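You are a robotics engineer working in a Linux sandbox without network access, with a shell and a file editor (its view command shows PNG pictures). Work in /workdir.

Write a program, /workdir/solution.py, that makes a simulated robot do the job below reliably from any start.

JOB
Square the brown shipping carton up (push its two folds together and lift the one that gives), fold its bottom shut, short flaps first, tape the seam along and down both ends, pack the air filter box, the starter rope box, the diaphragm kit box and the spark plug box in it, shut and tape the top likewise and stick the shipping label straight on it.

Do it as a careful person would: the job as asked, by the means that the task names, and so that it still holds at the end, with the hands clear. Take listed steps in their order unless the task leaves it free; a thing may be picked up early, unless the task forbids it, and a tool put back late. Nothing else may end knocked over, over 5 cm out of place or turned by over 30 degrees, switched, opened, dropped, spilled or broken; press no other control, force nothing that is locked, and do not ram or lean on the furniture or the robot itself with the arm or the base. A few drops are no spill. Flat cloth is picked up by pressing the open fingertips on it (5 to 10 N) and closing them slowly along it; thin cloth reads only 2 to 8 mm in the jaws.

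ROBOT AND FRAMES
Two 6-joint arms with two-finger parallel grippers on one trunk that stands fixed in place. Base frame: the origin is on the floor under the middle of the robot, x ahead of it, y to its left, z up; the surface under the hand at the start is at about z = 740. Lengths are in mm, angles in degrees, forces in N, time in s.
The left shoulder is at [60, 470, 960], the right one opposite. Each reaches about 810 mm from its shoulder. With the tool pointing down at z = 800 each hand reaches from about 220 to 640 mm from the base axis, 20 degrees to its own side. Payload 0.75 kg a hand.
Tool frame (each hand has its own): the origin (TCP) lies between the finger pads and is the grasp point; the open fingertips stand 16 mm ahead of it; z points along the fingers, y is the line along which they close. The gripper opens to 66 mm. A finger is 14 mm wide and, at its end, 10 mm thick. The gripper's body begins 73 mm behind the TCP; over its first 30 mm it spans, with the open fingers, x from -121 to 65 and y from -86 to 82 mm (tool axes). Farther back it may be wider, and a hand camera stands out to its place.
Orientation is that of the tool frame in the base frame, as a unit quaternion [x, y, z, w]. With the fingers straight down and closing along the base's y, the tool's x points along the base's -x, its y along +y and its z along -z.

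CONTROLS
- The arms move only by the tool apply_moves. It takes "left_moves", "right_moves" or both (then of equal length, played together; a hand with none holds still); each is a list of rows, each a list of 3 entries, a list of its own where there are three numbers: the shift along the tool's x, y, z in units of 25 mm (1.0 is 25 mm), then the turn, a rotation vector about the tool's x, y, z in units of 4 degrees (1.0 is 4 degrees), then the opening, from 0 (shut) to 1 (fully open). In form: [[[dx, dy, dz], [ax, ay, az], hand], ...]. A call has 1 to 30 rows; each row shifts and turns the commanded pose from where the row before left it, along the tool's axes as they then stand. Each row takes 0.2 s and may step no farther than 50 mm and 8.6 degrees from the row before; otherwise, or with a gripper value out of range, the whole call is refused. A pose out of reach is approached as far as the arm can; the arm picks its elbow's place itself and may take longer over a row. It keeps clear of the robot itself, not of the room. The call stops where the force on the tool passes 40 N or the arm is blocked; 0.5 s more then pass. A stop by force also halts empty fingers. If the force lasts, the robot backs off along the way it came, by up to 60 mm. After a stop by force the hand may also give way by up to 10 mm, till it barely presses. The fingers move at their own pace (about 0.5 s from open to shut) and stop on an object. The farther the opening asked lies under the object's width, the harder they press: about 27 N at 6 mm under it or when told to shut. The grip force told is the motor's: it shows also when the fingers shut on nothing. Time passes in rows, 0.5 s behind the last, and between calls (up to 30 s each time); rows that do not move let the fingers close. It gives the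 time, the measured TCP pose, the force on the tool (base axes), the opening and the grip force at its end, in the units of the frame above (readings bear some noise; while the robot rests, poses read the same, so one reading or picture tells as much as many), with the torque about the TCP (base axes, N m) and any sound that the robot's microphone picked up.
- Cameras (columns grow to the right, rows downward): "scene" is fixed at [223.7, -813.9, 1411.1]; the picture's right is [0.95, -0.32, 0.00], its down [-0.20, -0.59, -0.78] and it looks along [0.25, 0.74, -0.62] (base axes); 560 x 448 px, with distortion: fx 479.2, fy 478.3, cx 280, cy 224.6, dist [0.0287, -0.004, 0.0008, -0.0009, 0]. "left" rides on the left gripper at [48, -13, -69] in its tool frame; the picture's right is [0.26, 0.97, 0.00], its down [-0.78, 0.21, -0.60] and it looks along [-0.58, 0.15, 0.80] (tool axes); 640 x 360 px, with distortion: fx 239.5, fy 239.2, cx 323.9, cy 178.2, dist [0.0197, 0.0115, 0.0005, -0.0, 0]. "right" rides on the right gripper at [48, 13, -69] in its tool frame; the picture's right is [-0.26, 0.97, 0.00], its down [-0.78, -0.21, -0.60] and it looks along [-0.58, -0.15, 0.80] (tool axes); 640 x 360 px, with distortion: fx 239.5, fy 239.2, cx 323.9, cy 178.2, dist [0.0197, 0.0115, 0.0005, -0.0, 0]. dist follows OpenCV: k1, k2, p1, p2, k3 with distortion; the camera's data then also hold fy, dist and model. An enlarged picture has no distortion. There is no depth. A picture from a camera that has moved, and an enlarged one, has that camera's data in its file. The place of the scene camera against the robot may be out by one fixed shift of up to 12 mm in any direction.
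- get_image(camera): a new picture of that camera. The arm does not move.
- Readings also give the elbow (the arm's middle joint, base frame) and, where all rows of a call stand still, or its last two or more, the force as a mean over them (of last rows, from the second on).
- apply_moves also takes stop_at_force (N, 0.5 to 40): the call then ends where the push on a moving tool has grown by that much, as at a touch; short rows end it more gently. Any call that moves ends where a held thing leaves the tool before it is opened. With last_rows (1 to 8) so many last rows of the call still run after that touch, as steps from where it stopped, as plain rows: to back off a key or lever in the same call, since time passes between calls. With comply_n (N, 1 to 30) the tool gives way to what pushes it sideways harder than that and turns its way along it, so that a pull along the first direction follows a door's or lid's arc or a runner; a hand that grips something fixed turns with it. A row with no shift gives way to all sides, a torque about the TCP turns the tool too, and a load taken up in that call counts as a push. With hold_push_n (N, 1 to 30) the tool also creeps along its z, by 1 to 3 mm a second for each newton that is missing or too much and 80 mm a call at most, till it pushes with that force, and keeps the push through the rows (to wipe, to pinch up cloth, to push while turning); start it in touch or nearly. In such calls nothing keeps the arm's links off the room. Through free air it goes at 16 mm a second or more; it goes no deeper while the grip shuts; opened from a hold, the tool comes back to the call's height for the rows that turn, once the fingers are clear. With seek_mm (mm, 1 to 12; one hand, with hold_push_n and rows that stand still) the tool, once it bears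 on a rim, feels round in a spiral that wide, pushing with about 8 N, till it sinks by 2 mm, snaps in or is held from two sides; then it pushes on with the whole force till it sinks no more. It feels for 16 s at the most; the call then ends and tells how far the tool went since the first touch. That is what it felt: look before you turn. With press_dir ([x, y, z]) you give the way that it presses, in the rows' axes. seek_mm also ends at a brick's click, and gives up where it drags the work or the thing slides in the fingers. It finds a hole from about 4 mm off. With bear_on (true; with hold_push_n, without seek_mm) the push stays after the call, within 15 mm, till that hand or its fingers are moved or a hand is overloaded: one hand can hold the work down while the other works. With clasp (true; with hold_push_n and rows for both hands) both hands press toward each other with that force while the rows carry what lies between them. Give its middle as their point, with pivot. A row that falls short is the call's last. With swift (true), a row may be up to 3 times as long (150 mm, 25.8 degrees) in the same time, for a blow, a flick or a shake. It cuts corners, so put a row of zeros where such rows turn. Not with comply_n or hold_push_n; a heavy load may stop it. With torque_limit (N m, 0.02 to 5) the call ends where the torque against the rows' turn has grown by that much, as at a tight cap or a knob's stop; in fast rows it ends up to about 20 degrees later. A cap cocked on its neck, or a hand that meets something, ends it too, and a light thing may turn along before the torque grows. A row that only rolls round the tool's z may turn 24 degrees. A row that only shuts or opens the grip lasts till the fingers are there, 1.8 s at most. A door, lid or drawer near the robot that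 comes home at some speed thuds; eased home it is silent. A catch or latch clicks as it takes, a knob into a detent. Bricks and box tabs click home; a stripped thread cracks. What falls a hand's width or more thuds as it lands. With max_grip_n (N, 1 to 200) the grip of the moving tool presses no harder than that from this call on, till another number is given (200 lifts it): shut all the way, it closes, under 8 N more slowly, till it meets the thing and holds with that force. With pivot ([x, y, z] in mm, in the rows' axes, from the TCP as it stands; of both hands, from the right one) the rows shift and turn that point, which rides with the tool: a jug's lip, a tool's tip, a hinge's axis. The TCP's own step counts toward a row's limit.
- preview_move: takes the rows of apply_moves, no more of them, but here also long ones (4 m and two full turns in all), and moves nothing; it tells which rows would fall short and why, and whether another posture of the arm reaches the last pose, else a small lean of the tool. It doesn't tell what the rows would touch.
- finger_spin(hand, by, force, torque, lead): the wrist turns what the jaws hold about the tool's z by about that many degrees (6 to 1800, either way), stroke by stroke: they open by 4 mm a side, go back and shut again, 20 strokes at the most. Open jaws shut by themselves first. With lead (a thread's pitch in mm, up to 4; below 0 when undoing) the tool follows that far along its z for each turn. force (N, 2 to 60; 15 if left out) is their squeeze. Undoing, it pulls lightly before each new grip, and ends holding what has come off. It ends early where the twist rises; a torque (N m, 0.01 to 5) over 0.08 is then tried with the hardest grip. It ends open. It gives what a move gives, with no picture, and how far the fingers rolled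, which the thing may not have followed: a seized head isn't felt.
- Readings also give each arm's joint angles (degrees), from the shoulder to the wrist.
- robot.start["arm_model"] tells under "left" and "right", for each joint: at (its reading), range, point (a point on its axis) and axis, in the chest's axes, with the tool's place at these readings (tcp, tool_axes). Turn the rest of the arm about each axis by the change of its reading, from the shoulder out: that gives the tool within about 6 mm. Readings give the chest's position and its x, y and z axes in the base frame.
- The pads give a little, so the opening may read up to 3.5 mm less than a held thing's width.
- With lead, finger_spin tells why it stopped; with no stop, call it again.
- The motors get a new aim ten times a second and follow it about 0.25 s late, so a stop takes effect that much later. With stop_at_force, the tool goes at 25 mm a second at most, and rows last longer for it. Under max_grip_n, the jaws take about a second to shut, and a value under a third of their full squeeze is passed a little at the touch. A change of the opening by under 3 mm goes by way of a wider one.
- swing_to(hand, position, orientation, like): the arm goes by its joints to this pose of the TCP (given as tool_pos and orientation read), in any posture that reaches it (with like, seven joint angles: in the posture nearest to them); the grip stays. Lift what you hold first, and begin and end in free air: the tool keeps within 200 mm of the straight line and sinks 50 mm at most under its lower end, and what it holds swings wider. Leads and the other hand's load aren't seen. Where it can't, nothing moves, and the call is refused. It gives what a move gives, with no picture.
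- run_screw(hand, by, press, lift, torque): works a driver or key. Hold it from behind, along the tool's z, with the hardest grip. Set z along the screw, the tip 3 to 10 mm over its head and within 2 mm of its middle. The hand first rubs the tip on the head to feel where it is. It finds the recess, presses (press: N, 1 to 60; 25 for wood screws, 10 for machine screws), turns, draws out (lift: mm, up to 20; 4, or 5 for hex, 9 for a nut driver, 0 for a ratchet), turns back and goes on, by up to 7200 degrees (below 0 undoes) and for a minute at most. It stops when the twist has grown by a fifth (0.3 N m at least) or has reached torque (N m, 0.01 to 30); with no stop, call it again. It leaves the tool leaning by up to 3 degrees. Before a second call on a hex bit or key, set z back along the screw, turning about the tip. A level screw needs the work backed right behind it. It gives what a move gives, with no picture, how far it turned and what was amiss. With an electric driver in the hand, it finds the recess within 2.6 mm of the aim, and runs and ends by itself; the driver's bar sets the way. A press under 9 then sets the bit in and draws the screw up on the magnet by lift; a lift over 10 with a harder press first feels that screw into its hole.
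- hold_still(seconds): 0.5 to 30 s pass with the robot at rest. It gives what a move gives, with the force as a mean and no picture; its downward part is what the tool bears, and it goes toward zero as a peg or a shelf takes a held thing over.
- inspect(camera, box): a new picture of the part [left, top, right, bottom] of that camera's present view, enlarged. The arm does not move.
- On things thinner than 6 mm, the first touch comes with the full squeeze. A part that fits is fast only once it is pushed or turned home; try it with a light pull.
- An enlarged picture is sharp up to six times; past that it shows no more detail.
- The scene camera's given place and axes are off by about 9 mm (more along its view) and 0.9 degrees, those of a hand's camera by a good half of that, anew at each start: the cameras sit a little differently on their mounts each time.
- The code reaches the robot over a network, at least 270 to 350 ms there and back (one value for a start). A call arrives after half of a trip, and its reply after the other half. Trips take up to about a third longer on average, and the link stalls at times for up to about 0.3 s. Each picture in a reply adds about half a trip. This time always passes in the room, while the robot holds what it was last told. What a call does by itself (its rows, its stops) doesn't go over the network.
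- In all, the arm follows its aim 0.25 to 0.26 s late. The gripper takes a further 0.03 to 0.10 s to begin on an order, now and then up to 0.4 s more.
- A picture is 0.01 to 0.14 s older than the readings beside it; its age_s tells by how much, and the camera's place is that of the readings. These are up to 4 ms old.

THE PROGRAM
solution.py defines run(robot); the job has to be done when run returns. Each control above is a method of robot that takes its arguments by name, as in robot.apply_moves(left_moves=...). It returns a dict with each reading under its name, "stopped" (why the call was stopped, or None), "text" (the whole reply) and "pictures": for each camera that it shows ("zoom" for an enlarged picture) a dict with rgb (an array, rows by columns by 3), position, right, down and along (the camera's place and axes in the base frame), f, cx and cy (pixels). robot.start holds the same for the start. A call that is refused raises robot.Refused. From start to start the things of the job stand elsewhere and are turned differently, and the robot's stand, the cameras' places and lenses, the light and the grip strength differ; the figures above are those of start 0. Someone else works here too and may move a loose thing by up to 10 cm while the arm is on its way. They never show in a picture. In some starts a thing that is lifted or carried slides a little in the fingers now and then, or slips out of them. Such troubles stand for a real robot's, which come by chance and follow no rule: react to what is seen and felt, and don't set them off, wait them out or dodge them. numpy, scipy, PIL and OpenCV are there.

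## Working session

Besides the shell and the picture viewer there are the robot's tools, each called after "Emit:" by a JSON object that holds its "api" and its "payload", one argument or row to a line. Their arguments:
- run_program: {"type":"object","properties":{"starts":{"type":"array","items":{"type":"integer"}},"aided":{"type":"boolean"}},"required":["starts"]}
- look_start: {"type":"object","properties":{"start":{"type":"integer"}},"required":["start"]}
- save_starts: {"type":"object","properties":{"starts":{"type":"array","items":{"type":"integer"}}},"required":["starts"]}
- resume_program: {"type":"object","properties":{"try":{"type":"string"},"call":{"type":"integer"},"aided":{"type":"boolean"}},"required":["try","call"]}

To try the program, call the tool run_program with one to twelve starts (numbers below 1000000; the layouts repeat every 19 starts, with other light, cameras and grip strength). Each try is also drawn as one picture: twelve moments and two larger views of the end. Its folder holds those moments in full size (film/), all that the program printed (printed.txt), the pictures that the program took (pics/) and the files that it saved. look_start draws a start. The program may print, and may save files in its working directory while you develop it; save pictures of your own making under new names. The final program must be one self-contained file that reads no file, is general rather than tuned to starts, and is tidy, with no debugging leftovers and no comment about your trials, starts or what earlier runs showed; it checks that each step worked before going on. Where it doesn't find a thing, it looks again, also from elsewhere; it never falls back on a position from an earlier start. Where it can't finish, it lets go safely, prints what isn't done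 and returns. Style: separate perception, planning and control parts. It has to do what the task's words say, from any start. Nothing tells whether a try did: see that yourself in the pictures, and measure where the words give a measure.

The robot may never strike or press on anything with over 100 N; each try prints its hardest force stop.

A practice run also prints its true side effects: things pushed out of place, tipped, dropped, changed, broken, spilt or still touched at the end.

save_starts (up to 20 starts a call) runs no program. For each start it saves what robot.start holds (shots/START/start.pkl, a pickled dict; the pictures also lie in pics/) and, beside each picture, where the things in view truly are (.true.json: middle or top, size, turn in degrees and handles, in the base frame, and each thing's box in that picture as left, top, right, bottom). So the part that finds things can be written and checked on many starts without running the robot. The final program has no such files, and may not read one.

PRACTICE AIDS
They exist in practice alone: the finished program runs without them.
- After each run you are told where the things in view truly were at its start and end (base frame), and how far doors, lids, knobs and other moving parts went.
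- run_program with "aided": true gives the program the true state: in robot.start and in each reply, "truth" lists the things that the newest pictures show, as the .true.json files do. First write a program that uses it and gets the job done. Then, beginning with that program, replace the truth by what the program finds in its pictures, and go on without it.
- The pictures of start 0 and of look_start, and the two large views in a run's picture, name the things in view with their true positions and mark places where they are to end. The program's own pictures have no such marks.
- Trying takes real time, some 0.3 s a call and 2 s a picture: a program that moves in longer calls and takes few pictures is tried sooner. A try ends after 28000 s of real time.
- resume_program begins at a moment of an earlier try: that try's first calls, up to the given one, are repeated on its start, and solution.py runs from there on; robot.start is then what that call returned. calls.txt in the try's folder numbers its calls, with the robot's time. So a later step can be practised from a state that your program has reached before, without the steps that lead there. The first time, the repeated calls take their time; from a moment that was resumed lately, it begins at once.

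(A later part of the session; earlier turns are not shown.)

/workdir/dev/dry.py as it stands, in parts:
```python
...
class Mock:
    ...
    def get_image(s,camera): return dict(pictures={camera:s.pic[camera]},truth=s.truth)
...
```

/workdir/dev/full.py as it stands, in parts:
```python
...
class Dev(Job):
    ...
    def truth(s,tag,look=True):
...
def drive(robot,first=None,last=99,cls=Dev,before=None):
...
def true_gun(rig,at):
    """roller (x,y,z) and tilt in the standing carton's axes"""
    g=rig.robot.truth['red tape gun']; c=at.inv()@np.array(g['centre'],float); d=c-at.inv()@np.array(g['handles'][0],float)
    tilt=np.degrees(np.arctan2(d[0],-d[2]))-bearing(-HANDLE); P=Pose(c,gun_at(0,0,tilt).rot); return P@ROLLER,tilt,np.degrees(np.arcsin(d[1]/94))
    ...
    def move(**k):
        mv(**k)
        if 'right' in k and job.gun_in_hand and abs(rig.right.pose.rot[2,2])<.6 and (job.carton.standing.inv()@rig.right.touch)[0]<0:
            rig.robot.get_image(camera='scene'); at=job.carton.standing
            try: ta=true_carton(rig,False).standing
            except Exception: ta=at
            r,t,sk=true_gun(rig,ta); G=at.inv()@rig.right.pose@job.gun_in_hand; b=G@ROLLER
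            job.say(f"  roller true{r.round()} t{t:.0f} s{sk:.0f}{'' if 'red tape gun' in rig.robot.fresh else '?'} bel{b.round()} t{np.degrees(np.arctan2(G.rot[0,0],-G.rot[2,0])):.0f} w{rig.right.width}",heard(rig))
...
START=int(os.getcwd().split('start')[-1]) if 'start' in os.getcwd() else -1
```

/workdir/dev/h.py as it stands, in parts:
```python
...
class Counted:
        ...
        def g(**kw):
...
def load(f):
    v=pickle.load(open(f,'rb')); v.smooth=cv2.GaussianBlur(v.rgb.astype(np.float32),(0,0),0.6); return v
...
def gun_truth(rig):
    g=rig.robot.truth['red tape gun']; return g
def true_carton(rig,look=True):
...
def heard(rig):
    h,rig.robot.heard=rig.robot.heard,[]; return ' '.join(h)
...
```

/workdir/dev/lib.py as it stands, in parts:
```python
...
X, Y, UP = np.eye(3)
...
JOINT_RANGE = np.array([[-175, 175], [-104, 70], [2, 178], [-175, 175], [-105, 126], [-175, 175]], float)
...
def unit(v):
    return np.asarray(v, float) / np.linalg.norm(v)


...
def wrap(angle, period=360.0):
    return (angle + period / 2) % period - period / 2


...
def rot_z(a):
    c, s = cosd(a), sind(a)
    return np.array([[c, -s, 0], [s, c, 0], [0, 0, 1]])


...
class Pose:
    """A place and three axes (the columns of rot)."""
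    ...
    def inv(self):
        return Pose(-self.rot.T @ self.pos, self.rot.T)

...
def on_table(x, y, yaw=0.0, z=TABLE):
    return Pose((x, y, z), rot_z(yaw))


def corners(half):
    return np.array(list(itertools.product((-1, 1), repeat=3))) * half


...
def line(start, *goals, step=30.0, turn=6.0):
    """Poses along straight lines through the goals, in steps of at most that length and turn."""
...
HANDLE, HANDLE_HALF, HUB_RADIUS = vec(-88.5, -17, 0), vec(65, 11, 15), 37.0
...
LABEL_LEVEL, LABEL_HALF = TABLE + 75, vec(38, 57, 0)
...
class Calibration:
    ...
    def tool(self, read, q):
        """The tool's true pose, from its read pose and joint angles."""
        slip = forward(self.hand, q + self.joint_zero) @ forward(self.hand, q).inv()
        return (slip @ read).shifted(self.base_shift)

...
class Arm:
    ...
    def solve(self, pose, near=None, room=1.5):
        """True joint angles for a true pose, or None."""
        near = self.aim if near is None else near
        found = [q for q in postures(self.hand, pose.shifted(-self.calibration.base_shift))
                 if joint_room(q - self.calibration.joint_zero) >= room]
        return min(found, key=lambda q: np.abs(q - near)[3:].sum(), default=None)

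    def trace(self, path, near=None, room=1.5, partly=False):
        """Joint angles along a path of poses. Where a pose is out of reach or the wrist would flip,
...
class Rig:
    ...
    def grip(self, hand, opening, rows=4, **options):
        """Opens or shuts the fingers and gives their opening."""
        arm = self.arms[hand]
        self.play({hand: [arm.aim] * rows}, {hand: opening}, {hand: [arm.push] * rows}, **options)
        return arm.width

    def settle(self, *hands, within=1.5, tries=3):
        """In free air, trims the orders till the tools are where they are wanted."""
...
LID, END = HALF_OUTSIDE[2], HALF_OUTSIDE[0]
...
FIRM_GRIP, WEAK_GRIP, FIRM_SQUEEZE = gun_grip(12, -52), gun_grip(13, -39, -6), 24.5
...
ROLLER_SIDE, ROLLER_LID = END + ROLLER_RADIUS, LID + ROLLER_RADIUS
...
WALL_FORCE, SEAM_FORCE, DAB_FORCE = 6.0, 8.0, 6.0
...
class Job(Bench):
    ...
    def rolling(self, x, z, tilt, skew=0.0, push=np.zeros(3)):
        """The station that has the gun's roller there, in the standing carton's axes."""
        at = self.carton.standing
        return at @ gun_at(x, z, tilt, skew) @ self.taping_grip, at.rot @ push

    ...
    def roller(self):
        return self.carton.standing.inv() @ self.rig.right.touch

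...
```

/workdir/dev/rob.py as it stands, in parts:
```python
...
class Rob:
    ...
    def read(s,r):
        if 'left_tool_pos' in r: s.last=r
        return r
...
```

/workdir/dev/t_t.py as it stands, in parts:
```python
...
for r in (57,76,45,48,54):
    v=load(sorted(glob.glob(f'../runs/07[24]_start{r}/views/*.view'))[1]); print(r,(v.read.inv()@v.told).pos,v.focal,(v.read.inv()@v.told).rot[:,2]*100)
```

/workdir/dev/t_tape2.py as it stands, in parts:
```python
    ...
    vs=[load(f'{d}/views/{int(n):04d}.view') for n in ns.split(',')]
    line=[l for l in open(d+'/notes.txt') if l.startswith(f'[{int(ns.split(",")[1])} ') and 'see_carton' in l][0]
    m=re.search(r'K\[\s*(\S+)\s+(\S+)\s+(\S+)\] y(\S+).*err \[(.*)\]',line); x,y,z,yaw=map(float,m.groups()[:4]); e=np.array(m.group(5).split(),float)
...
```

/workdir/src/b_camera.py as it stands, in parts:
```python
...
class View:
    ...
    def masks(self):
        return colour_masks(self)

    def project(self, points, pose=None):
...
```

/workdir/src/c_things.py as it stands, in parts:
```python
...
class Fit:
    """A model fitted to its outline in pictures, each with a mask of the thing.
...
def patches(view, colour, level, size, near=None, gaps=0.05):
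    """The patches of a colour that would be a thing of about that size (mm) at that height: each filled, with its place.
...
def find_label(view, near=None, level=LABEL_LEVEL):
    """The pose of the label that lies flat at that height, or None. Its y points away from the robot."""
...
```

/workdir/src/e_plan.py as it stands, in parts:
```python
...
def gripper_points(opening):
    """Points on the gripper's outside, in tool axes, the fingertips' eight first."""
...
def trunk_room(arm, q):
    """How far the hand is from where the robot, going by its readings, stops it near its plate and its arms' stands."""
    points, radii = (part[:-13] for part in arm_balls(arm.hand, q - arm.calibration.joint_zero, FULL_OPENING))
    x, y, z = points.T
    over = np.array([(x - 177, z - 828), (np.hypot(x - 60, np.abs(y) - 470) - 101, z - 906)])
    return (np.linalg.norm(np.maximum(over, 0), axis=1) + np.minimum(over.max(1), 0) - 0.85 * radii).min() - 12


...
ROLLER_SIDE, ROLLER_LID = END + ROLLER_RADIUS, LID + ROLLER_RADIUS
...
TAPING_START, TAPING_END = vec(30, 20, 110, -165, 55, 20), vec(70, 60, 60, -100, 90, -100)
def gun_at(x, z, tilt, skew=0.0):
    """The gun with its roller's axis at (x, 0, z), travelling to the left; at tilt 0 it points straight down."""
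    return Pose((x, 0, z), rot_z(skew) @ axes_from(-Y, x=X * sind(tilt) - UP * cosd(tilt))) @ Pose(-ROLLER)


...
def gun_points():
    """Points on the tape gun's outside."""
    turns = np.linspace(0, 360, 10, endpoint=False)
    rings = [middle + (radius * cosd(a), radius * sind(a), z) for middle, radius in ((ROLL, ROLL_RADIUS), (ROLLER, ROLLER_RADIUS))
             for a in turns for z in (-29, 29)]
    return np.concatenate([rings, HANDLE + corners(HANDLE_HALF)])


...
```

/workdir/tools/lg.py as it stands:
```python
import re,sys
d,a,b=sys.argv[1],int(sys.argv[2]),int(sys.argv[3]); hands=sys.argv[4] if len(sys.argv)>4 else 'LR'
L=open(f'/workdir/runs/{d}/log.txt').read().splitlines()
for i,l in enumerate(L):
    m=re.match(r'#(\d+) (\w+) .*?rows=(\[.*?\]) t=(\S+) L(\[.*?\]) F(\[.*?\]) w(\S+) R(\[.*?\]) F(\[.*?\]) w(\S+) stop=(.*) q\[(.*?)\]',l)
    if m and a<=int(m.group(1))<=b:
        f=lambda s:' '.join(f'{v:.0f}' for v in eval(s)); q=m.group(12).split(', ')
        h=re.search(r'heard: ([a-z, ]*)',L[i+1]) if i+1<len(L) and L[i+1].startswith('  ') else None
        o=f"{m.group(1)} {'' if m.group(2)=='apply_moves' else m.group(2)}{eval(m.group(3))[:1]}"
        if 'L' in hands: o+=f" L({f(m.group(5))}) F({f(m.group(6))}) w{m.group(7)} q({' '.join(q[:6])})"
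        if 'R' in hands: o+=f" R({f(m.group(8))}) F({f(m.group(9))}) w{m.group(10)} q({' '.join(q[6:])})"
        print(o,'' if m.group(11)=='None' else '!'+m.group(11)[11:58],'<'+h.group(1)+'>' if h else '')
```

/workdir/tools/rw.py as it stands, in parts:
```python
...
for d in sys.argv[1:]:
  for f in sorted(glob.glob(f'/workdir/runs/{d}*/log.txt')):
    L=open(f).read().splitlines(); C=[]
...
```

View /workdir/v/a.png

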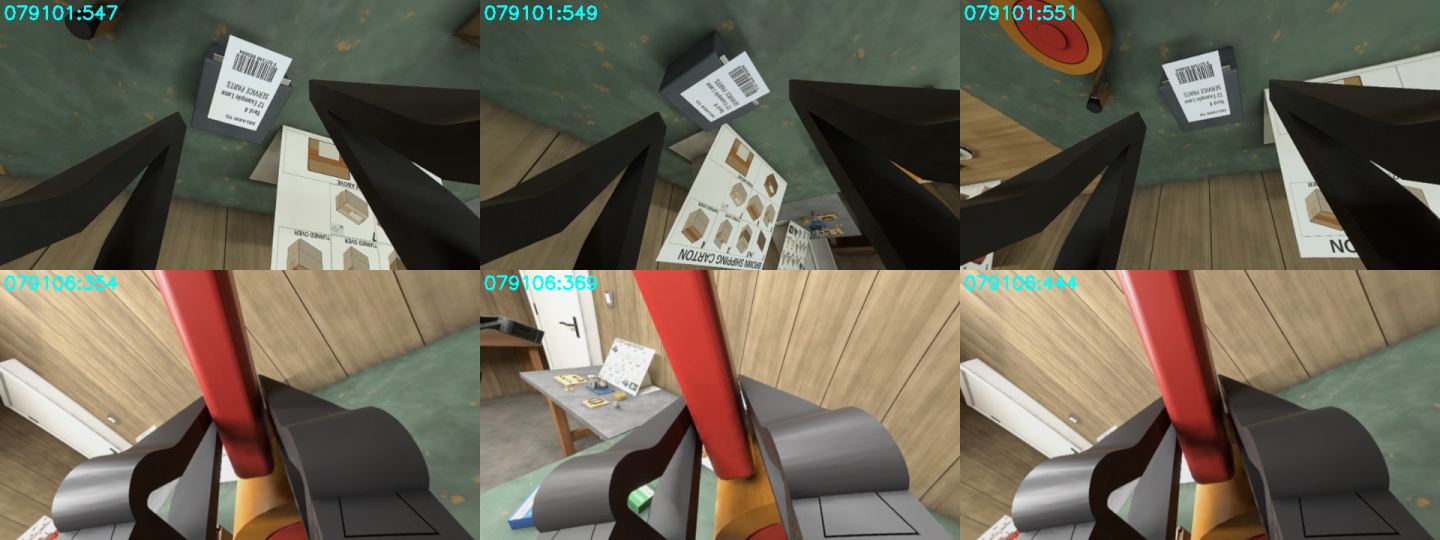

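```bash
cd /workdir/dev; cat > t_al.py <<'E'
from h import *
import subprocess,re
rows=subprocess.run(['python3','../tools/rw.py','07'],capture_output=True,text=True).stdout.splitlines()
seen=set(); first=True
for r in rows:
    run,st=r.split()[0].split('_'); n=int(r.split()[1]); d=f'../runs/{run}_start{st}'
    fs=[f for f in sorted(glob.glob(d+'/views/*.view')) if n-8<=int(f[-9:-5])<n]
    if not fs: continue
    v=load(fs[-1]); g=v.truth.get('red tape gun')
    if g is None: continue
    if first: print(g); first=False
    L=open(d+'/log.txt').read(); m=re.findall(r'^#(\d+) .*\n   heard: (.*)',L,re.M); snd=' '.join(f"{int(a)-n}:{b.replace(', ','').replace('rip','r').replace('snap','S')[:6]}" for a,b in m if n<=int(a)<=n+9)
    D=np.array(g['centre'],float)-g['handles'][0]
    gl=v.tool.rot.T@unit(D); up=v.tool.rot.T@UP
    yaw=[float(x) for a,x in re.findall(r'^\[(\d+) .*?true K\[.*?\] y(-?\d+)',open(d+'/notes.txt').read(),re.M) if int(a)<n][-1]; yaw=wrap(yaw+65,180)-65
    R=rot_z(yaw); grip=FIRM_GRIP if abs((v.tool.inv()@np.array(g['centre'],float))[0])>46 else WEAK_GRIP
    N=v.tool@grip.inv(); zn=R.T@N.rot[:,2]; Dc=R.T@D; Dn=R.T@N.rot@(-HANDLE)
    print(run,st,n,'g'+r.split()[5],'tilt',g['tilt'],'yaw',round(wrap(g['yaw']-yaw,180)),'dy',round(Dc[1]),'| nominal elev',round(np.degrees(np.arcsin(zn[2])),1),'skew',round(np.degrees(np.arcsin(zn[0])),1),'dy',round(Dn[1]),'|',snd)
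E
python3 t_al.py 2>&1 | cut -c1-250
```

```text
{'name': 'red tape gun', 'centre': [524.0, -273.0, 1006.0], 'size': [307.0, 125.0, 58.0], 'yaw': 111.0, 'tilt': 91, 'foot_top_z': [840.0, 1172.0], 'handles': [[532.0, -296.0, 1098.0]]}
071 41 253 g33 tilt 91 yaw -5 dy 3 | nominal elev -0.2 skew -3.5 dy 2 | 0:r 1:r 3:r 4:rr 7:rrr 9:rr
071 42 292 g34 tilt 90 yaw -2 dy 0 | nominal elev -0.0 skew -1.6 dy 1 | 0:r 1:r 3:r 4:rr 7:rrr 9:rr
072 45 243 g33 tilt 91 yaw -4 dy 3 | nominal elev -0.2 skew -3.1 dy 2 | 0:r 1:r 3:r 4:rr 7:rrr 9:rr
072 45 488 g33 tilt 91 yaw -5 dy 3 | nominal elev -0.5 skew -2.9 dy 2 | 0:r 1:r 3:r 4:rr 7:rrr 9:rr
072 48 436 g29 tilt 91 yaw -6 dy 4 | nominal elev -0.1 skew -4.5 dy 2 | 0:r 1:r 3:r 4:rr 7:rrr 9:rr
072 48 788 g28 tilt 91 yaw -6 dy 3 | nominal elev 0.1 skew -4.0 dy 1 | 0:r 1:SrSrr 3:r 4:rr 7:rrr 9:rr
075 54 279 g32 tilt 91 yaw -4 dy 2 | nominal elev -0.1 skew -2.9 dy 1 | 0:r 1:r 3:r 4:rr 7:rrr 9:rr
075 54 549 g33 tilt 91 yaw -3 dy 2 | nominal elev -0.4 skew -2.1 dy 1 | 0:r 1:r 3:r 4:rr 7:rrr 9:rr
075 66 279 g21 tilt 91 yaw -5 dy 3 | nominal elev -0.1 skew -1.8 dy 1 | 0:r 1:r 3:r 4:rr 7:rrr 9:rr
075 66 360 g21 tilt 91 yaw -4 dy 2 | nominal elev -0.3 skew -1.1 dy 1 | 1:r 3:Sr 4:rr 7:rrr 9:rr
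075 66 441 g21 tilt 91 yaw -4 dy 2 | nominal elev -0.4 skew -1.7 dy 1 | 3:r 4:rr 5:r 7:rrr 9:rr
075 66 521 g22 tilt 91 yaw -4 dy 2 | nominal elev -0.4 skew -1.5 dy 1 | 3:r 4:rr 7:rrr 9:rr
075 74 294 g33 tilt 91 yaw -3 dy 2 | nominal elev -0.2 skew -1.2 dy 1 | 0:r 1:r 3:r 4:rr 7:rrr 9:rr
075 74 626 g33 tilt 92 yaw -7 dy 5 | nominal elev -1.3 skew -1.9 dy 3 | 0:r 1:r 3:r 4:rr 7:rrr 9:rr
076 57 279 g21 tilt 91 yaw -6 dy 4 | nominal elev -4.6 skew -4.9 dy 9 | 
076 57 371 g21 tilt 92 yaw -8 dy 5 | nominal elev -4.7 skew -6.2 dy 10 | 0:r 1:r 4:r 5:rr 8:rrr
076 57 736 g21 tilt 93 yaw -7 dy 5 | nominal elev -6.4 skew -2.2 dy 11 | 1:r 4:Sr 5:rr 8:rrr
076 57 837 g21 tilt 94 yaw -10 dy 7 | nominal elev -6.8 skew -2.6 dy 11 | 1:r 4:Sr 5:rr 8:rrr
076 57 941 g21 tilt 94 yaw -9 dy 7 | nominal elev -6.6 skew -2.8 dy 11 | 0:r 1:Sr 4:Sr 5:rr 8:rr
076 66 284 g21 tilt 91 yaw -4 dy 3 | nominal elev -4.6 skew -2.9 dy 8 | 1:r 2:r 4:r 5:Sr
076 66 370 g20 tilt 91 yaw -3 dy 1 | nominal elev -4.9 skew -2.7 dy 9 | 0:r 1:r 4:r 5:r 8:Sr
076 66 768 g22 tilt 92 yaw -6 dy 4 | nominal elev -4.9 skew -2.0 dy 8 | 0:r 1:Sr 4:Sr 5:rr 6:r 8:rrr
077 48 228 g29 tilt 91 yaw -6 dy 3 | nominal elev -0.3 skew -3.4 dy 2 | 0:r | st 1:r | st 3:r | st 4:rr | s 7:rrr | 
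077 48 354 g28 tilt 91 yaw -9 dy 5 | nominal elev 0.0 skew -7.4 dy 3 | 0:r | st 1:r | st 3:r | st 4:rr | s 9:S | st
077 48 586 g29 tilt 91 yaw -4 dy 2 | nominal elev -0.0 skew -2.5 dy 1 | 0:r | st 1:r | st 3:r | st 4:rr | s 7:rrr | 
077 48 722 g29 tilt 91 yaw -4 dy 2 | nominal elev -0.2 skew -2.1 dy 1 | 0:r | st 1:SrSrr  3:r | st 4:rr | s 9:S | st
077 66 290 g21 tilt 91 yaw -5 dy 2 | nominal elev -0.4 skew -1.7 dy 1 | 0:r 3:Sr 4:rr 7:rrr
077 66 359 g21 tilt 92 yaw -5 dy 3 | nominal elev -0.4 skew -0.5 dy 1 | 0:r 1:r 3:r 4:r 5:r 7:rrr
077 66 527 g21 tilt 91 yaw -6 dy 4 | nominal elev -0.0 skew -4.4 dy 2 | 0:r 3:Sr 4:rr 6:S
077 66 592 g21 tilt 91 yaw -7 dy 3 | nominal elev -0.3 skew -4.6 dy 2 | 0:r 1:r 3:r 4:rr 7:rrr
077 66 827 g21 tilt 91 yaw -4 dy 2 | nominal elev -0.5 skew -1.1 dy 1 | 0:r 1:SrSr 3:Sr 4:rr 7:rrr
077 66 902 g21 tilt 91 yaw -4 dy 2 | nominal elev -0.8 skew -1.0 dy 2 | 0:r 1:Sr 3:Sr 4:rr 7:rrr
077 66 977 g21 tilt 91 yaw -3 dy 1 | nominal elev -0.9 skew -0.6 dy 2 | 1:r 3:Sr 4:rr 7:rrr
077 66 1054 g21 tilt 91 yaw -4 dy 2 | nominal elev -0.8 skew -1.0 dy 2 | 1:rSr 3:Sr 4:rr 7:rrr
078 57 294 g21 tilt 96 yaw -14 dy 10 | nominal elev -0.3 skew 0.1 dy 0 | 
079 100 221 g31 tilt 90 yaw 1 dy -1 | nominal elev -0.1 skew 0.2 dy 0 | 0:r 1:r 2:r 4:rr 7:rrr
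079 100 343 g31 tilt 90 yaw -5 dy 2 | nominal elev -0.0 skew -5.4 dy 2 | 0:r 1:r 2:r 4:rr 5:r 9:S
079 100 574 g31 tilt 90 yaw -1 dy 1 | nominal elev -0.3 skew -1.0 dy 1 | 0:r 1:r 3:r 4:rr 7:rrr
079 100 692 g31 tilt 89 yaw 1 dy -1 | nominal elev 0.0 skew -0.7 dy 0 | 0:r 1:r 2:r 4:rr 9:S
079 101 240 g33 tilt 90 yaw -1 dy 1 | nominal elev -0.2 skew -0.4 dy 0 | 0:r 1:r 2:r 4:rr 7:rrr 8:rr
079 101 482 g33 tilt 91 yaw -1 dy 1 | nominal elev -0.5 skew 0.5 dy 1 | 0:r 1:r 2:r 4:rr 7:rrr 8:rr
079 103 245 g33 tilt 90 yaw -2 dy 1 | nominal elev -0.2 skew -1.2 dy 1 | 0:r 1:r 3:r 4:rr 7:rrr 8:rr
079 103 493 g33 tilt 90 yaw -2 dy 1 | nominal elev -0.5 skew -1.7 dy 1 | 0:r 1:r 2:r 4:rr 7:rrr 8:rr
079 106 236 g33 tilt 94 yaw -11 dy 7 | nominal elev -0.0 skew -2.7 dy 1 | 1:rr 7:Sr 8:rr
079 106 358 g33 tilt 94 yaw -16 dy 9 | nominal elev 0.0 skew -6.5 dy 2 | 
079 106 447 g33 tilt 90 yaw -6 dy 3 | nominal elev -0.2 skew -6.2 dy 3 | 0:r 1:r 2:r 4:rr 7:rrr 8:rr
079 106 714 g33 tilt 90 yaw -3 dy 2 | nominal elev -0.2 skew -3.0 dy 1 | 0:r 1:r 2:r 4:rr 7:rrr 8:rr
079 107 229 g33 tilt 90 yaw -4 dy 1 | nominal elev -0.3 skew -3.5 dy 2 | 0:r 1:r 2:r 4:rr 7:rrr 8:rr
079 107 468 g33 tilt 90 yaw -2 dy 1 | nominal elev -0.4 skew -1.9 dy 1 | 0:r 1:SrSr 2:r 3:r 4:rr 7:rrr 8:rr
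079 97 235 g31 tilt 91 yaw -2 dy 2 | nominal elev -0.2 skew 0.8 dy 0 | 0:r 1:r 2:r 4:rr 7:rrr
079 97 361 g31 tilt 91 yaw -7 dy 4 | nominal elev -0.4 skew -2.7 dy 2 | 0:r 1:r 2:r 4:rr 5:r 9:S
079 97 604 g31 tilt 91 yaw -3 dy 3 | nominal elev -0.6 skew 0.7 dy 1 | 0:r 1:r 2:r 4:rr 5:r 7:rSr
079 97 676 g30 tilt 91 yaw -3 dy 2 | nominal elev -0.2 skew 0.7 dy 0 | 0:r 1:r 2:r 4:rr 7:rrr
079 97 925 g31 tilt 91 yaw -2 dy 2 | nominal elev -0.3 skew 1.5 dy 0 | 0:r 1:r 2:r 4:rr 9:S
```

```bash
cd /workdir/dev; cat > t_x.py <<'E'
from h import *
for d in ('079_start57','079_start66','078_start57'):
    for f in sorted(glob.glob(f'../runs/{d}/views/*.view'))[-2:]:
        v=load(f); g=v.truth.get('red tape gun'); print(d,f[-9:-5],g and (g['tilt'],g['yaw'],np.array(g['centre'])-g['handles'][0]))
    os.system(f"grep gun_slip ../runs/{d}/notes.txt | cut -c1-40 | tr '\\n' ' '; echo")
# label
for n in (547,549,551):
    v=load(f'../runs/079_start101/views/{n:04d}.view'); t=v.truth['shipping label']; p=v.project(np.array(t['centre'],float)).astype(int)
    patch=v.rgb[p[1]-25:p[1]+25,p[0]-20:p[0]+20].reshape(-1,3); print(np.percentile(patch,75,axis=0), v.masks['white'][p[1]-25:p[1]+25,p[0]-20:p[0]+20].mean(), np.percentile(v.rgb.max(2),(50,90,99)))
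E
python3 t_x.py; sed -n '/^class View/,/^class \|^def /p' ../src/b_camera.py | sed -n '/def masks/,/^$/p' ; grep -n '"white"' ../src/*.py | cut -c1-160; sed -n '/^def slid/,$p' ../src/c_things.py | sed -n 1,42p
```

```text
[249 t558 c52] gun_slip  2.8440280927250 [251 t566 c52] gun_slip  10.054498695908 
[281 t652 c71] gun_slip  1.6448317443862 [283 t659 c71] gun_slip  2.6755256369237 
[287 t672 c104] gun_slip  1.005855624262 [289 t680 c104] gun_slip  5.660294532160 
079_start57 0249 (0, -5.0, array([95.,  9., -1.]))
079_start57 0251 (91, 111.0, array([ -8.,  23., -92.]))
079_start66 0281 (1, 18.0, array([83., 45., -1.]))
079_start66 0283 (91, 111.0, array([ -7.,  22., -92.]))
078_start57 0287 (1, -5.0, array([95.,  9., -2.]))
078_start57 0289 (96, 93.0, array([  2.,  26., -91.]))
[218. 228. 228.] 0.825 [ 78. 172. 228.]
[202. 212. 215.] 0.8275 [ 79. 148. 215.]
[204. 214. 217.] 0.763 [ 82. 137. 217.]
    def masks(self):
        return colour_masks(self)

../src/b_camera.py:120:             "white": (np.hypot(red, blue) < 0.1) & (light > 150)}
../src/c_things.py:137:    for blob, place in patches(view, "white", level, 93, near):
../src/c_things.py:332:            self.white |= shown & at_pixels(view.masks["white"], pixels)
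def slid(hold, values):
    return Pose(values[:3], rot_y(values[3]) @ rot_z(values[4])) @ hold


def held_reds(view, hold):
    """The held gun's handle, as far as it is before the camera, and its hub."""
    handle, hub = gun_reds()
    return [view.tool @ hold @ part for part in (np.maximum(handle, (-135, -99, -99)), hub)]


def slip_between(before, after, hold):
    """How far the held gun's roller has moved between two pictures of the hand; None if that is too far to follow."""
    blends, normals = outline_points(before, held_reds(before, hold))

    def outline(values):
        return before.project(blends @ np.concatenate(held_reds(before, slid(hold, values))))

    start = outline(np.zeros(5))
    first, seen = mask_edges(before, near_reds(before), start, normals, 8)
    second, kept = mask_edges(after, near_reds(after), first, normals, 14)
    seen &= before.shows(first, 4)
    kept &= seen & after.shows(second, 4)
    if kept.sum() < 0.72 * seen.sum() + 1:
        return None

    def misses(values, scale):
        return np.r_[softened(((outline(values) - start + first - second) * normals).sum(1)[kept], scale), values / (5, 1, 5, 5, 2)]

    values = np.zeros(5)
    for scale in (4, 1.5):
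        values = least_squares(misses, values, args=(scale,)).x
    return np.linalg.norm(slid(hold, values * (1, 0, 1, 1, 0)) @ ROLLER - hold @ ROLLER)


def find_held_gun(view, hold):
    """The gun's pose in the tool's axes, near that hold, from its handle and hub between the fingers; or None."""
    red = near_reds(view)

    def covered(fit):
        parts = held_reds(view, slid(hold, fit.values))
        return (silhouette(view, parts) & red).sum() - 0.5 * (silhouette(view, parts[:1]) & ~red).sum()
```

```bash
cd /workdir/dev; sed -n '/^class Fit/,/^def patches/p' ../src/b_camera.py ../src/c_things.py | sed -n 1,62p | grep -v '^\s*$'; cat > t_x.py <<'E'
from h import *
for d,ns in (('079_start101',(547,549,551,553)),):
  for n in ns:
    v=load(f'../runs/{d}/views/{n:04d}.view'); t=v.truth['shipping label']; c=np.array(t['centre'],float)
    for blob,place in patches(v,'white',LABEL_LEVEL,93,c):
        for dz in (0,3,6,-3,-6):
            F=Fit([(v,blob)],lambda values:[on_table(*values,LABEL_LEVEL+dz)@corners(LABEL_HALF)[::2]],(*place[:2],-90),(30,30,40),(16,6,4),2.5)
            print(n,dz,place.round(),{k:np.round(x,2) for k,x in vars(F).items() if isinstance(x,(float,np.floating,np.ndarray)) and np.size(x)<5})
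    print(find_label(v,near=c))
E
python3 t_x.py | cut -c1-200 | head -24
```

```text
class Fit:
    """A model fitted to its outline in pictures, each with a mask of the thing.
    The model gives the thing's convex parts for some values. "seen" is the share of the outline
    that the pictures show, "met" the share of that which the fit meets, and "doubt" how far
    each value may be off.
    """
    def __init__(self, sights, model, start, spread, reaches=(12, 5, 3), within=1.5, hidable=True):
        self.values = start = np.array(start, float)
        hidden = [grown(view.masks["robot"] & ~mask, 3) & hidable for view, mask in sights]
        for reach in reaches:
            parts, matches, shown, total = model(self.values), [], 0, 0
            for (view, mask), robot in zip(sights, hidden):
                blends, normals = outline_points(view, parts)
                pixels = view.project(blends @ np.concatenate(parts))
                found, good = mask_edges(view, mask, pixels, normals, reach)
                clear = view.shows(pixels, 4) & ~at_pixels(robot, pixels)
                good &= clear & view.shows(found, 4) & ~at_pixels(robot, found)
                matches.append((view, blends[good], found[good], normals[good]))
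                shown, total = shown + clear.sum(), total + len(clear)
            def misses(values):
                points = np.concatenate(model(values))
                return np.concatenate([((view.project(blends @ points) - found) * normals).sum(1) for view, blends, found, normals in matches])
            solution = least_squares(lambda values: np.r_[softened(misses(values), reach / 4), (values - start) / spread],
                                     self.values, x_scale=spread, max_nfev=6)
            self.values = solution.x
        self.seen, self.met = shown / max(total, 1), (np.abs(misses(self.values)) < within).sum() / max(shown, 1)
        self.doubt = 2 * np.sqrt(np.diag(np.linalg.inv(solution.jac.T @ solution.jac)))
def filled(mask):
    hull = cv2.convexHull(np.int32(outline_of(mask)))
    return cv2.fillConvexPoly(np.zeros(mask.shape, np.uint8), hull, 1) > 0
def patches(view, colour, level, size, near=None, gaps=0.05):
547 0 [ 602. -268.  815.] {'values': array([ 612.9, -268.5,  -89.9]), 'seen': np.float64(0.49), 'met': np.float64(0.68), 'doubt': array([0.4, 1.1, 0.9])}
547 3 [ 602. -268.  815.] {'values': array([ 612.2, -268.9,  -90. ]), 'seen': np.float64(0.49), 'met': np.float64(0.68), 'doubt': array([0.4, 1.1, 0.9])}
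547 6 [ 602. -268.  815.] {'values': array([ 611.6, -269.2,  -90. ]), 'seen': np.float64(0.45), 'met': np.float64(0.69), 'doubt': array([0.3, 1.1, 0.9])}
547 -3 [ 602. -268.  815.] {'values': array([ 613.5, -268.2,  -89.9]), 'seen': np.float64(0.67), 'met': np.float64(0.5), 'doubt': array([0.4, 1.3, 0.9])}
547 -6 [ 602. -268.  815.] {'values': array([ 614.2, -265.8,  -89.8]), 'seen': np.float64(0.95), 'met': np.float64(0.32), 'doubt': array([0.4, 1.2, 0.9])}
None
549 0 [ 605. -275.  815.] {'values': array([ 613. , -267.4,  -89.8]), 'seen': np.float64(0.62), 'met': np.float64(0.59), 'doubt': array([0.6, 1.6, 1.4])}
549 3 [ 605. -275.  815.] {'values': array([ 612.6, -270.2,  -90. ]), 'seen': np.float64(0.62), 'met': np.float64(0.54), 'doubt': array([0.6, 1.4, 1.3])}
549 6 [ 605. -275.  815.] {'values': array([ 612. , -272. ,  -89.8]), 'seen': np.float64(0.6), 'met': np.float64(0.61), 'doubt': array([0.5, 1.1, 1.1])}
549 -3 [ 605. -275.  815.] {'values': array([ 613.6, -267.2,  -90. ]), 'seen': np.float64(0.85), 'met': np.float64(0.45), 'doubt': array([0.6, 1.4, 1.2])}
549 -6 [ 605. -275.  815.] {'values': array([ 614.1, -263.6,  -90.4]), 'seen': np.float64(0.88), 'met': np.float64(0.34), 'doubt': array([0.6, 1.9, 1.4])}
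None
551 0 [ 602. -267.  815.] {'values': array([ 612.6, -268.1,  -89.9]), 'seen': np.float64(0.32), 'met': np.float64(1.0), 'doubt': array([0.5, 1.4, 1.3])}
551 3 [ 602. -267.  815.] {'values': array([ 611.1, -267.6,  -90. ]), 'seen': np.float64(0.33), 'met': np.float64(1.0), 'doubt': array([0.5, 1.4, 1.2])}
551 6 [ 602. -267.  815.] {'values': array([ 609.7, -266.5,  -90. ]), 'seen': np.float64(0.29), 'met': np.float64(1.0), 'doubt': array([0.5, 1.9, 1.4])}
551 -3 [ 602. -267.  815.] {'values': array([ 614.1, -269. ,  -89.8]), 'seen': np.float64(0.42), 'met': np.float64(0.72), 'doubt': array([0.5, 1.8, 1.4])}
551 -6 [ 602. -267.  815.] {'values': array([ 615.6, -270.2,  -89.9]), 'seen': np.float64(0.63), 'met': np.float64(0.49), 'doubt': array([0.5, 2. , 1.4])}
None
553 0 [ 605. -268.  815.] {'values': array([ 612.9, -267.8,  -90. ]), 'seen': np.float64(0.36), 'met': np.float64(0.95), 'doubt': array([0.6, 1.7, 1.6])}
553 3 [ 605. -268.  815.] {'values': array([ 612.1, -268.5,  -90. ]), 'seen': np.float64(0.36), 'met': np.float64(0.95), 'doubt': array([0.6, 1.6, 1.6])}
553 6 [ 605. -268.  815.] {'values': array([ 611.2, -269.3,  -90. ]), 'seen': np.float64(0.34), 'met': np.float64(0.95), 'doubt': array([0.6, 1.7, 1.6])}
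553 -3 [ 605. -268.  815.] {'values': array([ 613.7, -267.1,  -90.1]), 'seen': np.float64(0.41), 'met': np.float64(0.82), 'doubt': array([0.7, 1.9, 1.7])}
553 -6 [ 605. -268.  815.] {'values': array([ 614.5, -265.9,  -90. ]), 'seen': np.float64(0.55), 'met': np.float64(0.62), 'doubt': array([0.7, 2. , 1.8])}
None
```

```bash
cd /workdir/dev; cat > t_x.py <<'E'
from h import *
d=pickle.load(open('../runs/079_start97/ck_s4.pkl','rb')); arm=d['rig'].right
print(JOINT_RANGE.T)
for z0 in (866,792):
  for x,y,yaw in ((420,-28,-62),(400,-32,-67),(396,-28,-60)):
    at=Pose((x,y,z0),rot_z(yaw))
    for tilt in (-25,-40,-48,-55,-62):
        o=[]
        for xx,z in ((ROLLER_SIDE+30,35),(ROLLER_SIDE+18,10),(ROLLER_SIDE-12,10),(ROLLER_SIDE-12,55),(ROLLER_SIDE-12,75)):
            sk=next((k for k in range(0,-25,-1) if arm.solve(at@gun_at(xx,z,tilt,k)@WEAK_GRIP,TAPING_START,3) is not None),None); o.append(sk)
        T=at@gun_at(ROLLER_SIDE+18,10,tilt,o[1] or 0); q=arm.solve(T@WEAK_GRIP,TAPING_START,3)
        print(z0,yaw,tilt,o,'low gun',round((T@gun_points())[:,2].min()),'hand',round((T@WEAK_GRIP@gripper_points(22))[:,2].min()),None if q is None else (q.round().astype(int),round(trunk_room(arm,q))))
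E
python3 t_x.py; cd ..; python3 tools/lg.py 079_start97 726 730 R | cut -c1-170;  python3 tools/lg.py 079_start97 792 795 R | cut -c1-170; sed -n '/^def trunk_room/,/^$/p;/^def plan_clasp/,/^$/p;/^def turning_spots/,/^$/p' src/e_plan.py; grep -n "TURNS_ROUND =\|TURNS_ROUND," src/e_plan.py
```

```text
[[-175. -104.    2. -175. -105. -175.]
 [ 175.   70.  178.  175.  126.  175.]]
866 -62 -25 [0, 0, 0, 0, 0] low gun 864 hand 880 (array([  26,   18,  126,    4,  -65, -157]), 183)
866 -62 -40 [0, 0, 0, 0, 0] low gun 864 hand 863 (array([  22,   23,  125,    3,  -68, -141]), 175)
866 -62 -48 [0, 0, 0, 0, 0] low gun 849 hand 854 (array([  20,   26,  125,    2,  -70, -132]), 171)
866 -62 -55 [0, 0, 0, 0, 0] low gun 835 hand 847 (array([  19,   29,  125,    2,  -71, -125]), 168)
866 -62 -62 [0, 0, 0, 0, 0] low gun 819 hand 836 (array([  18,   32,  124,    2,  -72, -118]), 166)
866 -67 -25 [0, 0, 0, 0, 0] low gun 864 hand 880 (array([  31,   13,  134, -166,   70,   18]), 154)
866 -67 -40 [0, 0, 0, 0, 0] low gun 864 hand 863 (array([  26,   18,  135, -168,   74,   35]), 142)
866 -67 -48 [0, 0, 0, 0, 0] low gun 849 hand 854 (array([  24,   22,  135, -169,   75,   44]), 137)
866 -67 -55 [0, 0, 0, 0, 0] low gun 835 hand 847 (array([  23,   25,  135, -170,   77,   52]), 133)
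866 -67 -62 [0, 0, 0, 0, 0] low gun 819 hand 836 (array([  22,   28,  134, -170,   79,   59]), 127)
866 -60 -25 [0, 0, 0, 0, 0] low gun 864 hand 880 (array([  27,   16,  129,    3,  -67, -156]), 174)
866 -60 -40 [0, 0, 0, 0, 0] low gun 864 hand 863 (array([  23,   21,  128,    1,  -70, -140]), 166)
866 -60 -48 [0, 0, 0, 0, 0] low gun 849 hand 854 (array([  21,   25,  128,    1,  -71, -132]), 162)
866 -60 -55 [0, 0, 0, 0, 0] low gun 835 hand 847 (array([  20,   28,  127,    0,  -72, -124]), 160)
866 -60 -62 [0, 0, 0, 0, 0] low gun 819 hand 836 (array([  19,   31,  127,    0,  -73, -117]), 157)
792 -62 -25 [0, 0, 0, 0, 0] low gun 790 hand 806 (array([  26,   31,  125,    4,  -78, -156]), 153)
792 -62 -40 [0, 0, 0, 0, 0] low gun 790 hand 789 (array([  22,   36,  124,    3,  -80, -140]), 153)
792 -62 -48 [0, 0, 0, 0, 0] low gun 775 hand 780 (array([  20,   40,  122,    2,  -81, -132]), 154)
792 -62 -55 [0, 0, 0, 0, 0] low gun 761 hand 773 (array([  19,   43,  121,    2,  -81, -125]), 152)
792 -62 -62 [0, 0, 0, 0, 0] low gun 745 hand 762 (array([  18,   46,  120,    2,  -81, -118]), 151)
792 -67 -25 [0, 0, 0, 0, 0] low gun 790 hand 806 (array([  31,   28,  133, -167,   84,   21]), 113)
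792 -67 -40 [0, 0, 0, 0, 0] low gun 790 hand 789 (array([  26,   34,  133, -169,   87,   38]), 108)
792 -67 -48 [0, 0, 0, 0, 0] low gun 775 hand 780 (array([  24,   37,  132, -169,   88,   47]), 107)
792 -67 -55 [0, 0, 0, 0, 0] low gun 761 hand 773 (array([  23,   41,  131, -170,   89,   54]), 106)
792 -67 -62 [0, 0, 0, 0, 0] low gun 745 hand 762 (array([  22,   44,  129, -170,   90,   61]), 106)
792 -60 -25 [0, 0, 0, 0, 0] low gun 790 hand 806 (array([  27,   30,  128,    3,  -80, -155]), 140)
792 -60 -40 [0, 0, 0, 0, 0] low gun 790 hand 789 (array([  23,   35,  126,    1,  -82, -140]), 141)
792 -60 -48 [0, 0, 0, 0, 0] low gun 775 hand 780 (array([  21,   39,  125,    1,  -83, -131]), 141)
792 -60 -55 [0, 0, 0, 0, 0] low gun 761 hand 773 (array([  20,   42,  124,    0,  -83, -124]), 142)
792 -60 -62 [0, 0, 0, 0, 0] low gun 745 hand 762 (array([  19,   45,  122,    0,  -83, -117]), 141)
726 swing_to[] R(333 -140 989) F(3 3 -2) w39.4 q(55 -8 137 34 -16 -56)  
727 [11] R(328 -86 810) F(0 -4 2) w39.4 q(74 34 114 89 -50 -90)  
728 [1] R(329 -83 807) F(2 -5 2) w39.4 q(74 35 114 90 -50 -90)  
729 [1] R(328 -83 807) F(0 -4 4) w39.4 q(74 35 113 90 -50 -90)  
730 [1] R(328 -83 807) F(1 -2 2) w39.4 q(74 35 113 90 -50 -90)  
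792 swing_to[] R(333 -139 990) F(3 4 -1) w39.6 q(55 -8 137 34 -16 -56)  
793 [11] R(329 -79 808) F(0 -4 2) w39.6 q(74 35 113 90 -50 -91)  
794 [1] R(328 -79 807) F(1 -5 3) w39.6 q(74 35 113 90 -50 -91)  
795 [1] R(328 -79 807) F(2 -5 1) w39.6 q(74 35 112 91 -50 -91)  
def trunk_room(arm, q):
    """How far the hand is from where the robot, going by its readings, stops it near its plate and its arms' stands."""
    points, radii = (part[:-13] for part in arm_balls(arm.hand, q - arm.calibration.joint_zero, FULL_OPENING))
    x, y, z = points.T
    over = np.array([(x - 177, z - 828), (np.hypot(x - 60, np.abs(y) - 470) - 101, z - 906)])
    return (np.linalg.norm(np.maximum(over, 0), axis=1) + np.minimum(over.max(1), 0) - 0.85 * radii).min() - 12

def turning_spots(space):
    """Places at which the standing carton may be turned end for end, those with room round them first."""
    ring = np.array([rot_z(turn) @ vec(np.hypot(*HALF_OUTSIDE[:2]), 0, TABLE + z) for turn in range(0, 360, 15) for z in (15, 90)])
    return sorted(itertools.product(range(395, 441, 15), range(-15, 76, 15)),
                  key=lambda spot: 0.1 * np.hypot(spot[0] - 420, spot[1] - 35) - min(space.off(ring + (*spot, 0)).min(), 30))[:12]

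def plan_clasp(arm, carton, path, space):
    """The hold, in the carton's axes, with which the arm best follows the carton's path.

296:EASY_SPOTS, TURNS_ROUND = ((400, 20, -85), (420, 30, -45), (420, 30, -135)), (46, -12, -42, -49)
```

```bash
cd /workdir; cat > solution.py <<'E'
import sys; sys.path.insert(0,'/workdir/dev')
from full import *
class Stop(BaseException): pass
def snd(rig): return ''.join(x.split(':')[-1][0] for x in heard(rig).replace(', ',' ').split()).replace('s','S') or '-'
class X_(Dev):
    def clear_boxes(s):
        super().clear_boxes()
    def tape_right_end(s,skew):
        rig=s.rig; at=s.carton.standing
        V=[(-52,'st'),(-40,'st'),(-52,'dab'),(-25,'dab'),(-40,'std'),(-25,'pry'),(-60,'st'),(-25,'std'),(-40,'dab')]
        k=START%3*3; V=V[k:]+V[:k]
        rig.robot.get_image(camera='scene'); print('tilt',rig.robot.truth['red tape gun']['tilt'],'skew',skew)
        for tilt,mode in V:
            try:
                def ok(k):
                    Q=[rig.right.solve(s.rolling(x,z,tilt,k)[0],TAPING_START,3) for x,z in((ROLLER_SIDE+18,10),(ROLLER_SIDE-12,10),(ROLLER_SIDE-5,70))]
                    return all(q is not None and q[3]<-90 for q in Q)
                sk=next(k for k in range(0,-25,-1) if ok(k))
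                key=functools.partial(s.rolling,tilt=tilt,skew=sk); low=14
                rig.move(right=[key(ROLLER_SIDE+18,low)],partly=True); rig.settle('right'); w=rig.right.width; heard(rig)
                def st(): return f'x{s.roller[0]-ROLLER_SIDE:.0f}p{rig.right.width-w:.1f}{snd(rig)}'
                def tr():
                    rig.robot.get_image(camera='scene'); r,t,k=true_gun(rig,at); return f"T({r[0]:.0f},{r[2]:.0f},t{t:.0f},{rig.robot.truth['red tape gun']['tilt']})"
                o=[]; f=6; wall=ROLLER_SIDE; mv=lambda *k,step=5: rig.move(right=list(k),step=step,partly=True)
                if mode=='st':
                    mv(key(ROLLER_SIDE,low))
                    for f in (3,4,5,6,7,8):
                        mv(key(ROLLER_SIDE,low,push=-f*X)); o+=[f'{f}:'+st()]
                        if 'r' in o[-1]: break
                    o+=[tr()]
                elif mode=='dab':
                    for z in (low,low+15,low+30):
                        mv(key(ROLLER_SIDE+3,z),key(ROLLER_SIDE,z,push=-7*X)); o+=[st()]
                        if z<low+30: mv(key(ROLLER_SIDE+3,z))
                    o+=[tr()]; low+=30
                else:
                    mv(key(ROLLER_SIDE,low),key(ROLLER_SIDE,low,push=-f*X)); o+=[st()]
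                    if mode=='pry':
                        for wall in (ROLLER_SIDE-10,ROLLER_SIDE-20):
                            low+=5; mv(key(wall,low,push=-f*X)); o+=[st()]
                    o+=[tr()]
                press=-f*X; lag=lambda: (6+(-tilt-25)/9)*max(rig.right.width-w,0)
                mv(key(wall,low,push=press),key(wall,LID-10+lag(),push=press),step=6); o+=['up',st(),tr()]
                edge=LID+lag()
                mv(key(wall,edge,push=press),key(ROLLER_SIDE-4,edge+14,push=press/2),s.rolling(END-12,ROLLER_LID+6,-8,sk/2)); o+=['over',snd(rig)]
                mv(s.rolling(END-14,ROLLER_LID-3,-8,sk/2),s.rolling(END-18,ROLLER_LID-3,-8,sk/2,-SEAM_FORCE*UP),step=6); o+=['lid',snd(rig)]
                top=s.roller[2]; mv(s.rolling(END-50,top,-8,sk/2,-SEAM_FORCE*UP),step=8); o+=[snd(rig)]
                print(tilt,mode,sk,*o)
                mv(s.rolling(END-50,top,-8,sk/2),s.rolling(END-40,top+20,-8,sk/2),s.rolling(ROLLER_SIDE+18,top+10,-15,sk),step=10)
            except (Failure,StopIteration) as e: print(tilt,'fail',e)
        raise Stop
def run(robot):
    try: drive(robot,cls=X_)
    except Stop: pass
E
cd dev; cat > t_x.py <<'E'
from h import *
d=pickle.load(open('../runs/079_start57/ck_s4.pkl','rb')); arm=d['rig'].right
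for x,y,yaw in ((416,-33,-65),(414,-35,-64),(420,-28,-62)):
  at=Pose((x,y,866),rot_z(yaw))
  for tilt in (-25,-40,-52,-60):
    def ok(k):
        Q=[arm.solve(at@gun_at(xx,z,tilt,k)@WEAK_GRIP,TAPING_START,3) for xx,z in((ROLLER_SIDE+18,10),(ROLLER_SIDE-12,10),(ROLLER_SIDE-5,70))]
        return all(q is not None and q[3]<-90 for q in Q)
    sk=next(k for k in range(0,-25,-1) if ok(k)); P=lambda *a: at@gun_at(*a)@WEAK_GRIP
    keys=[P(ROLLER_SIDE+18,74,-15,sk),P(ROLLER_SIDE+18,14,tilt,sk),P(ROLLER_SIDE,14,tilt,sk),P(ROLLER_SIDE-4,85,tilt,sk),P(END-12,70,-8,sk/2),P(END-40,84,-8,sk/2),P(ROLLER_SIDE+18,74,-15,sk)]
    path=[p for a,b in zip(keys,keys[1:]) for p in line(a,b,step=10,turn=5)]
    print(yaw,tilt,sk,arm.trace(path,TAPING_START+(0,0,0,0,0,-10)) is not None,end=' | ')
E
python3 t_x.py
```

```text
-65 -25 0 True | -65 -40 -1 True | -65 -52 -2 True | -65 -60 -2 True | -64 -25 -1 True | -64 -40 -2 True | -64 -52 -3 True | -64 -60 -3 True | -62 -25 -2 True | -62 -40 -4 True | -62 -52 -4 True | -62 -60 -4 True | 
```

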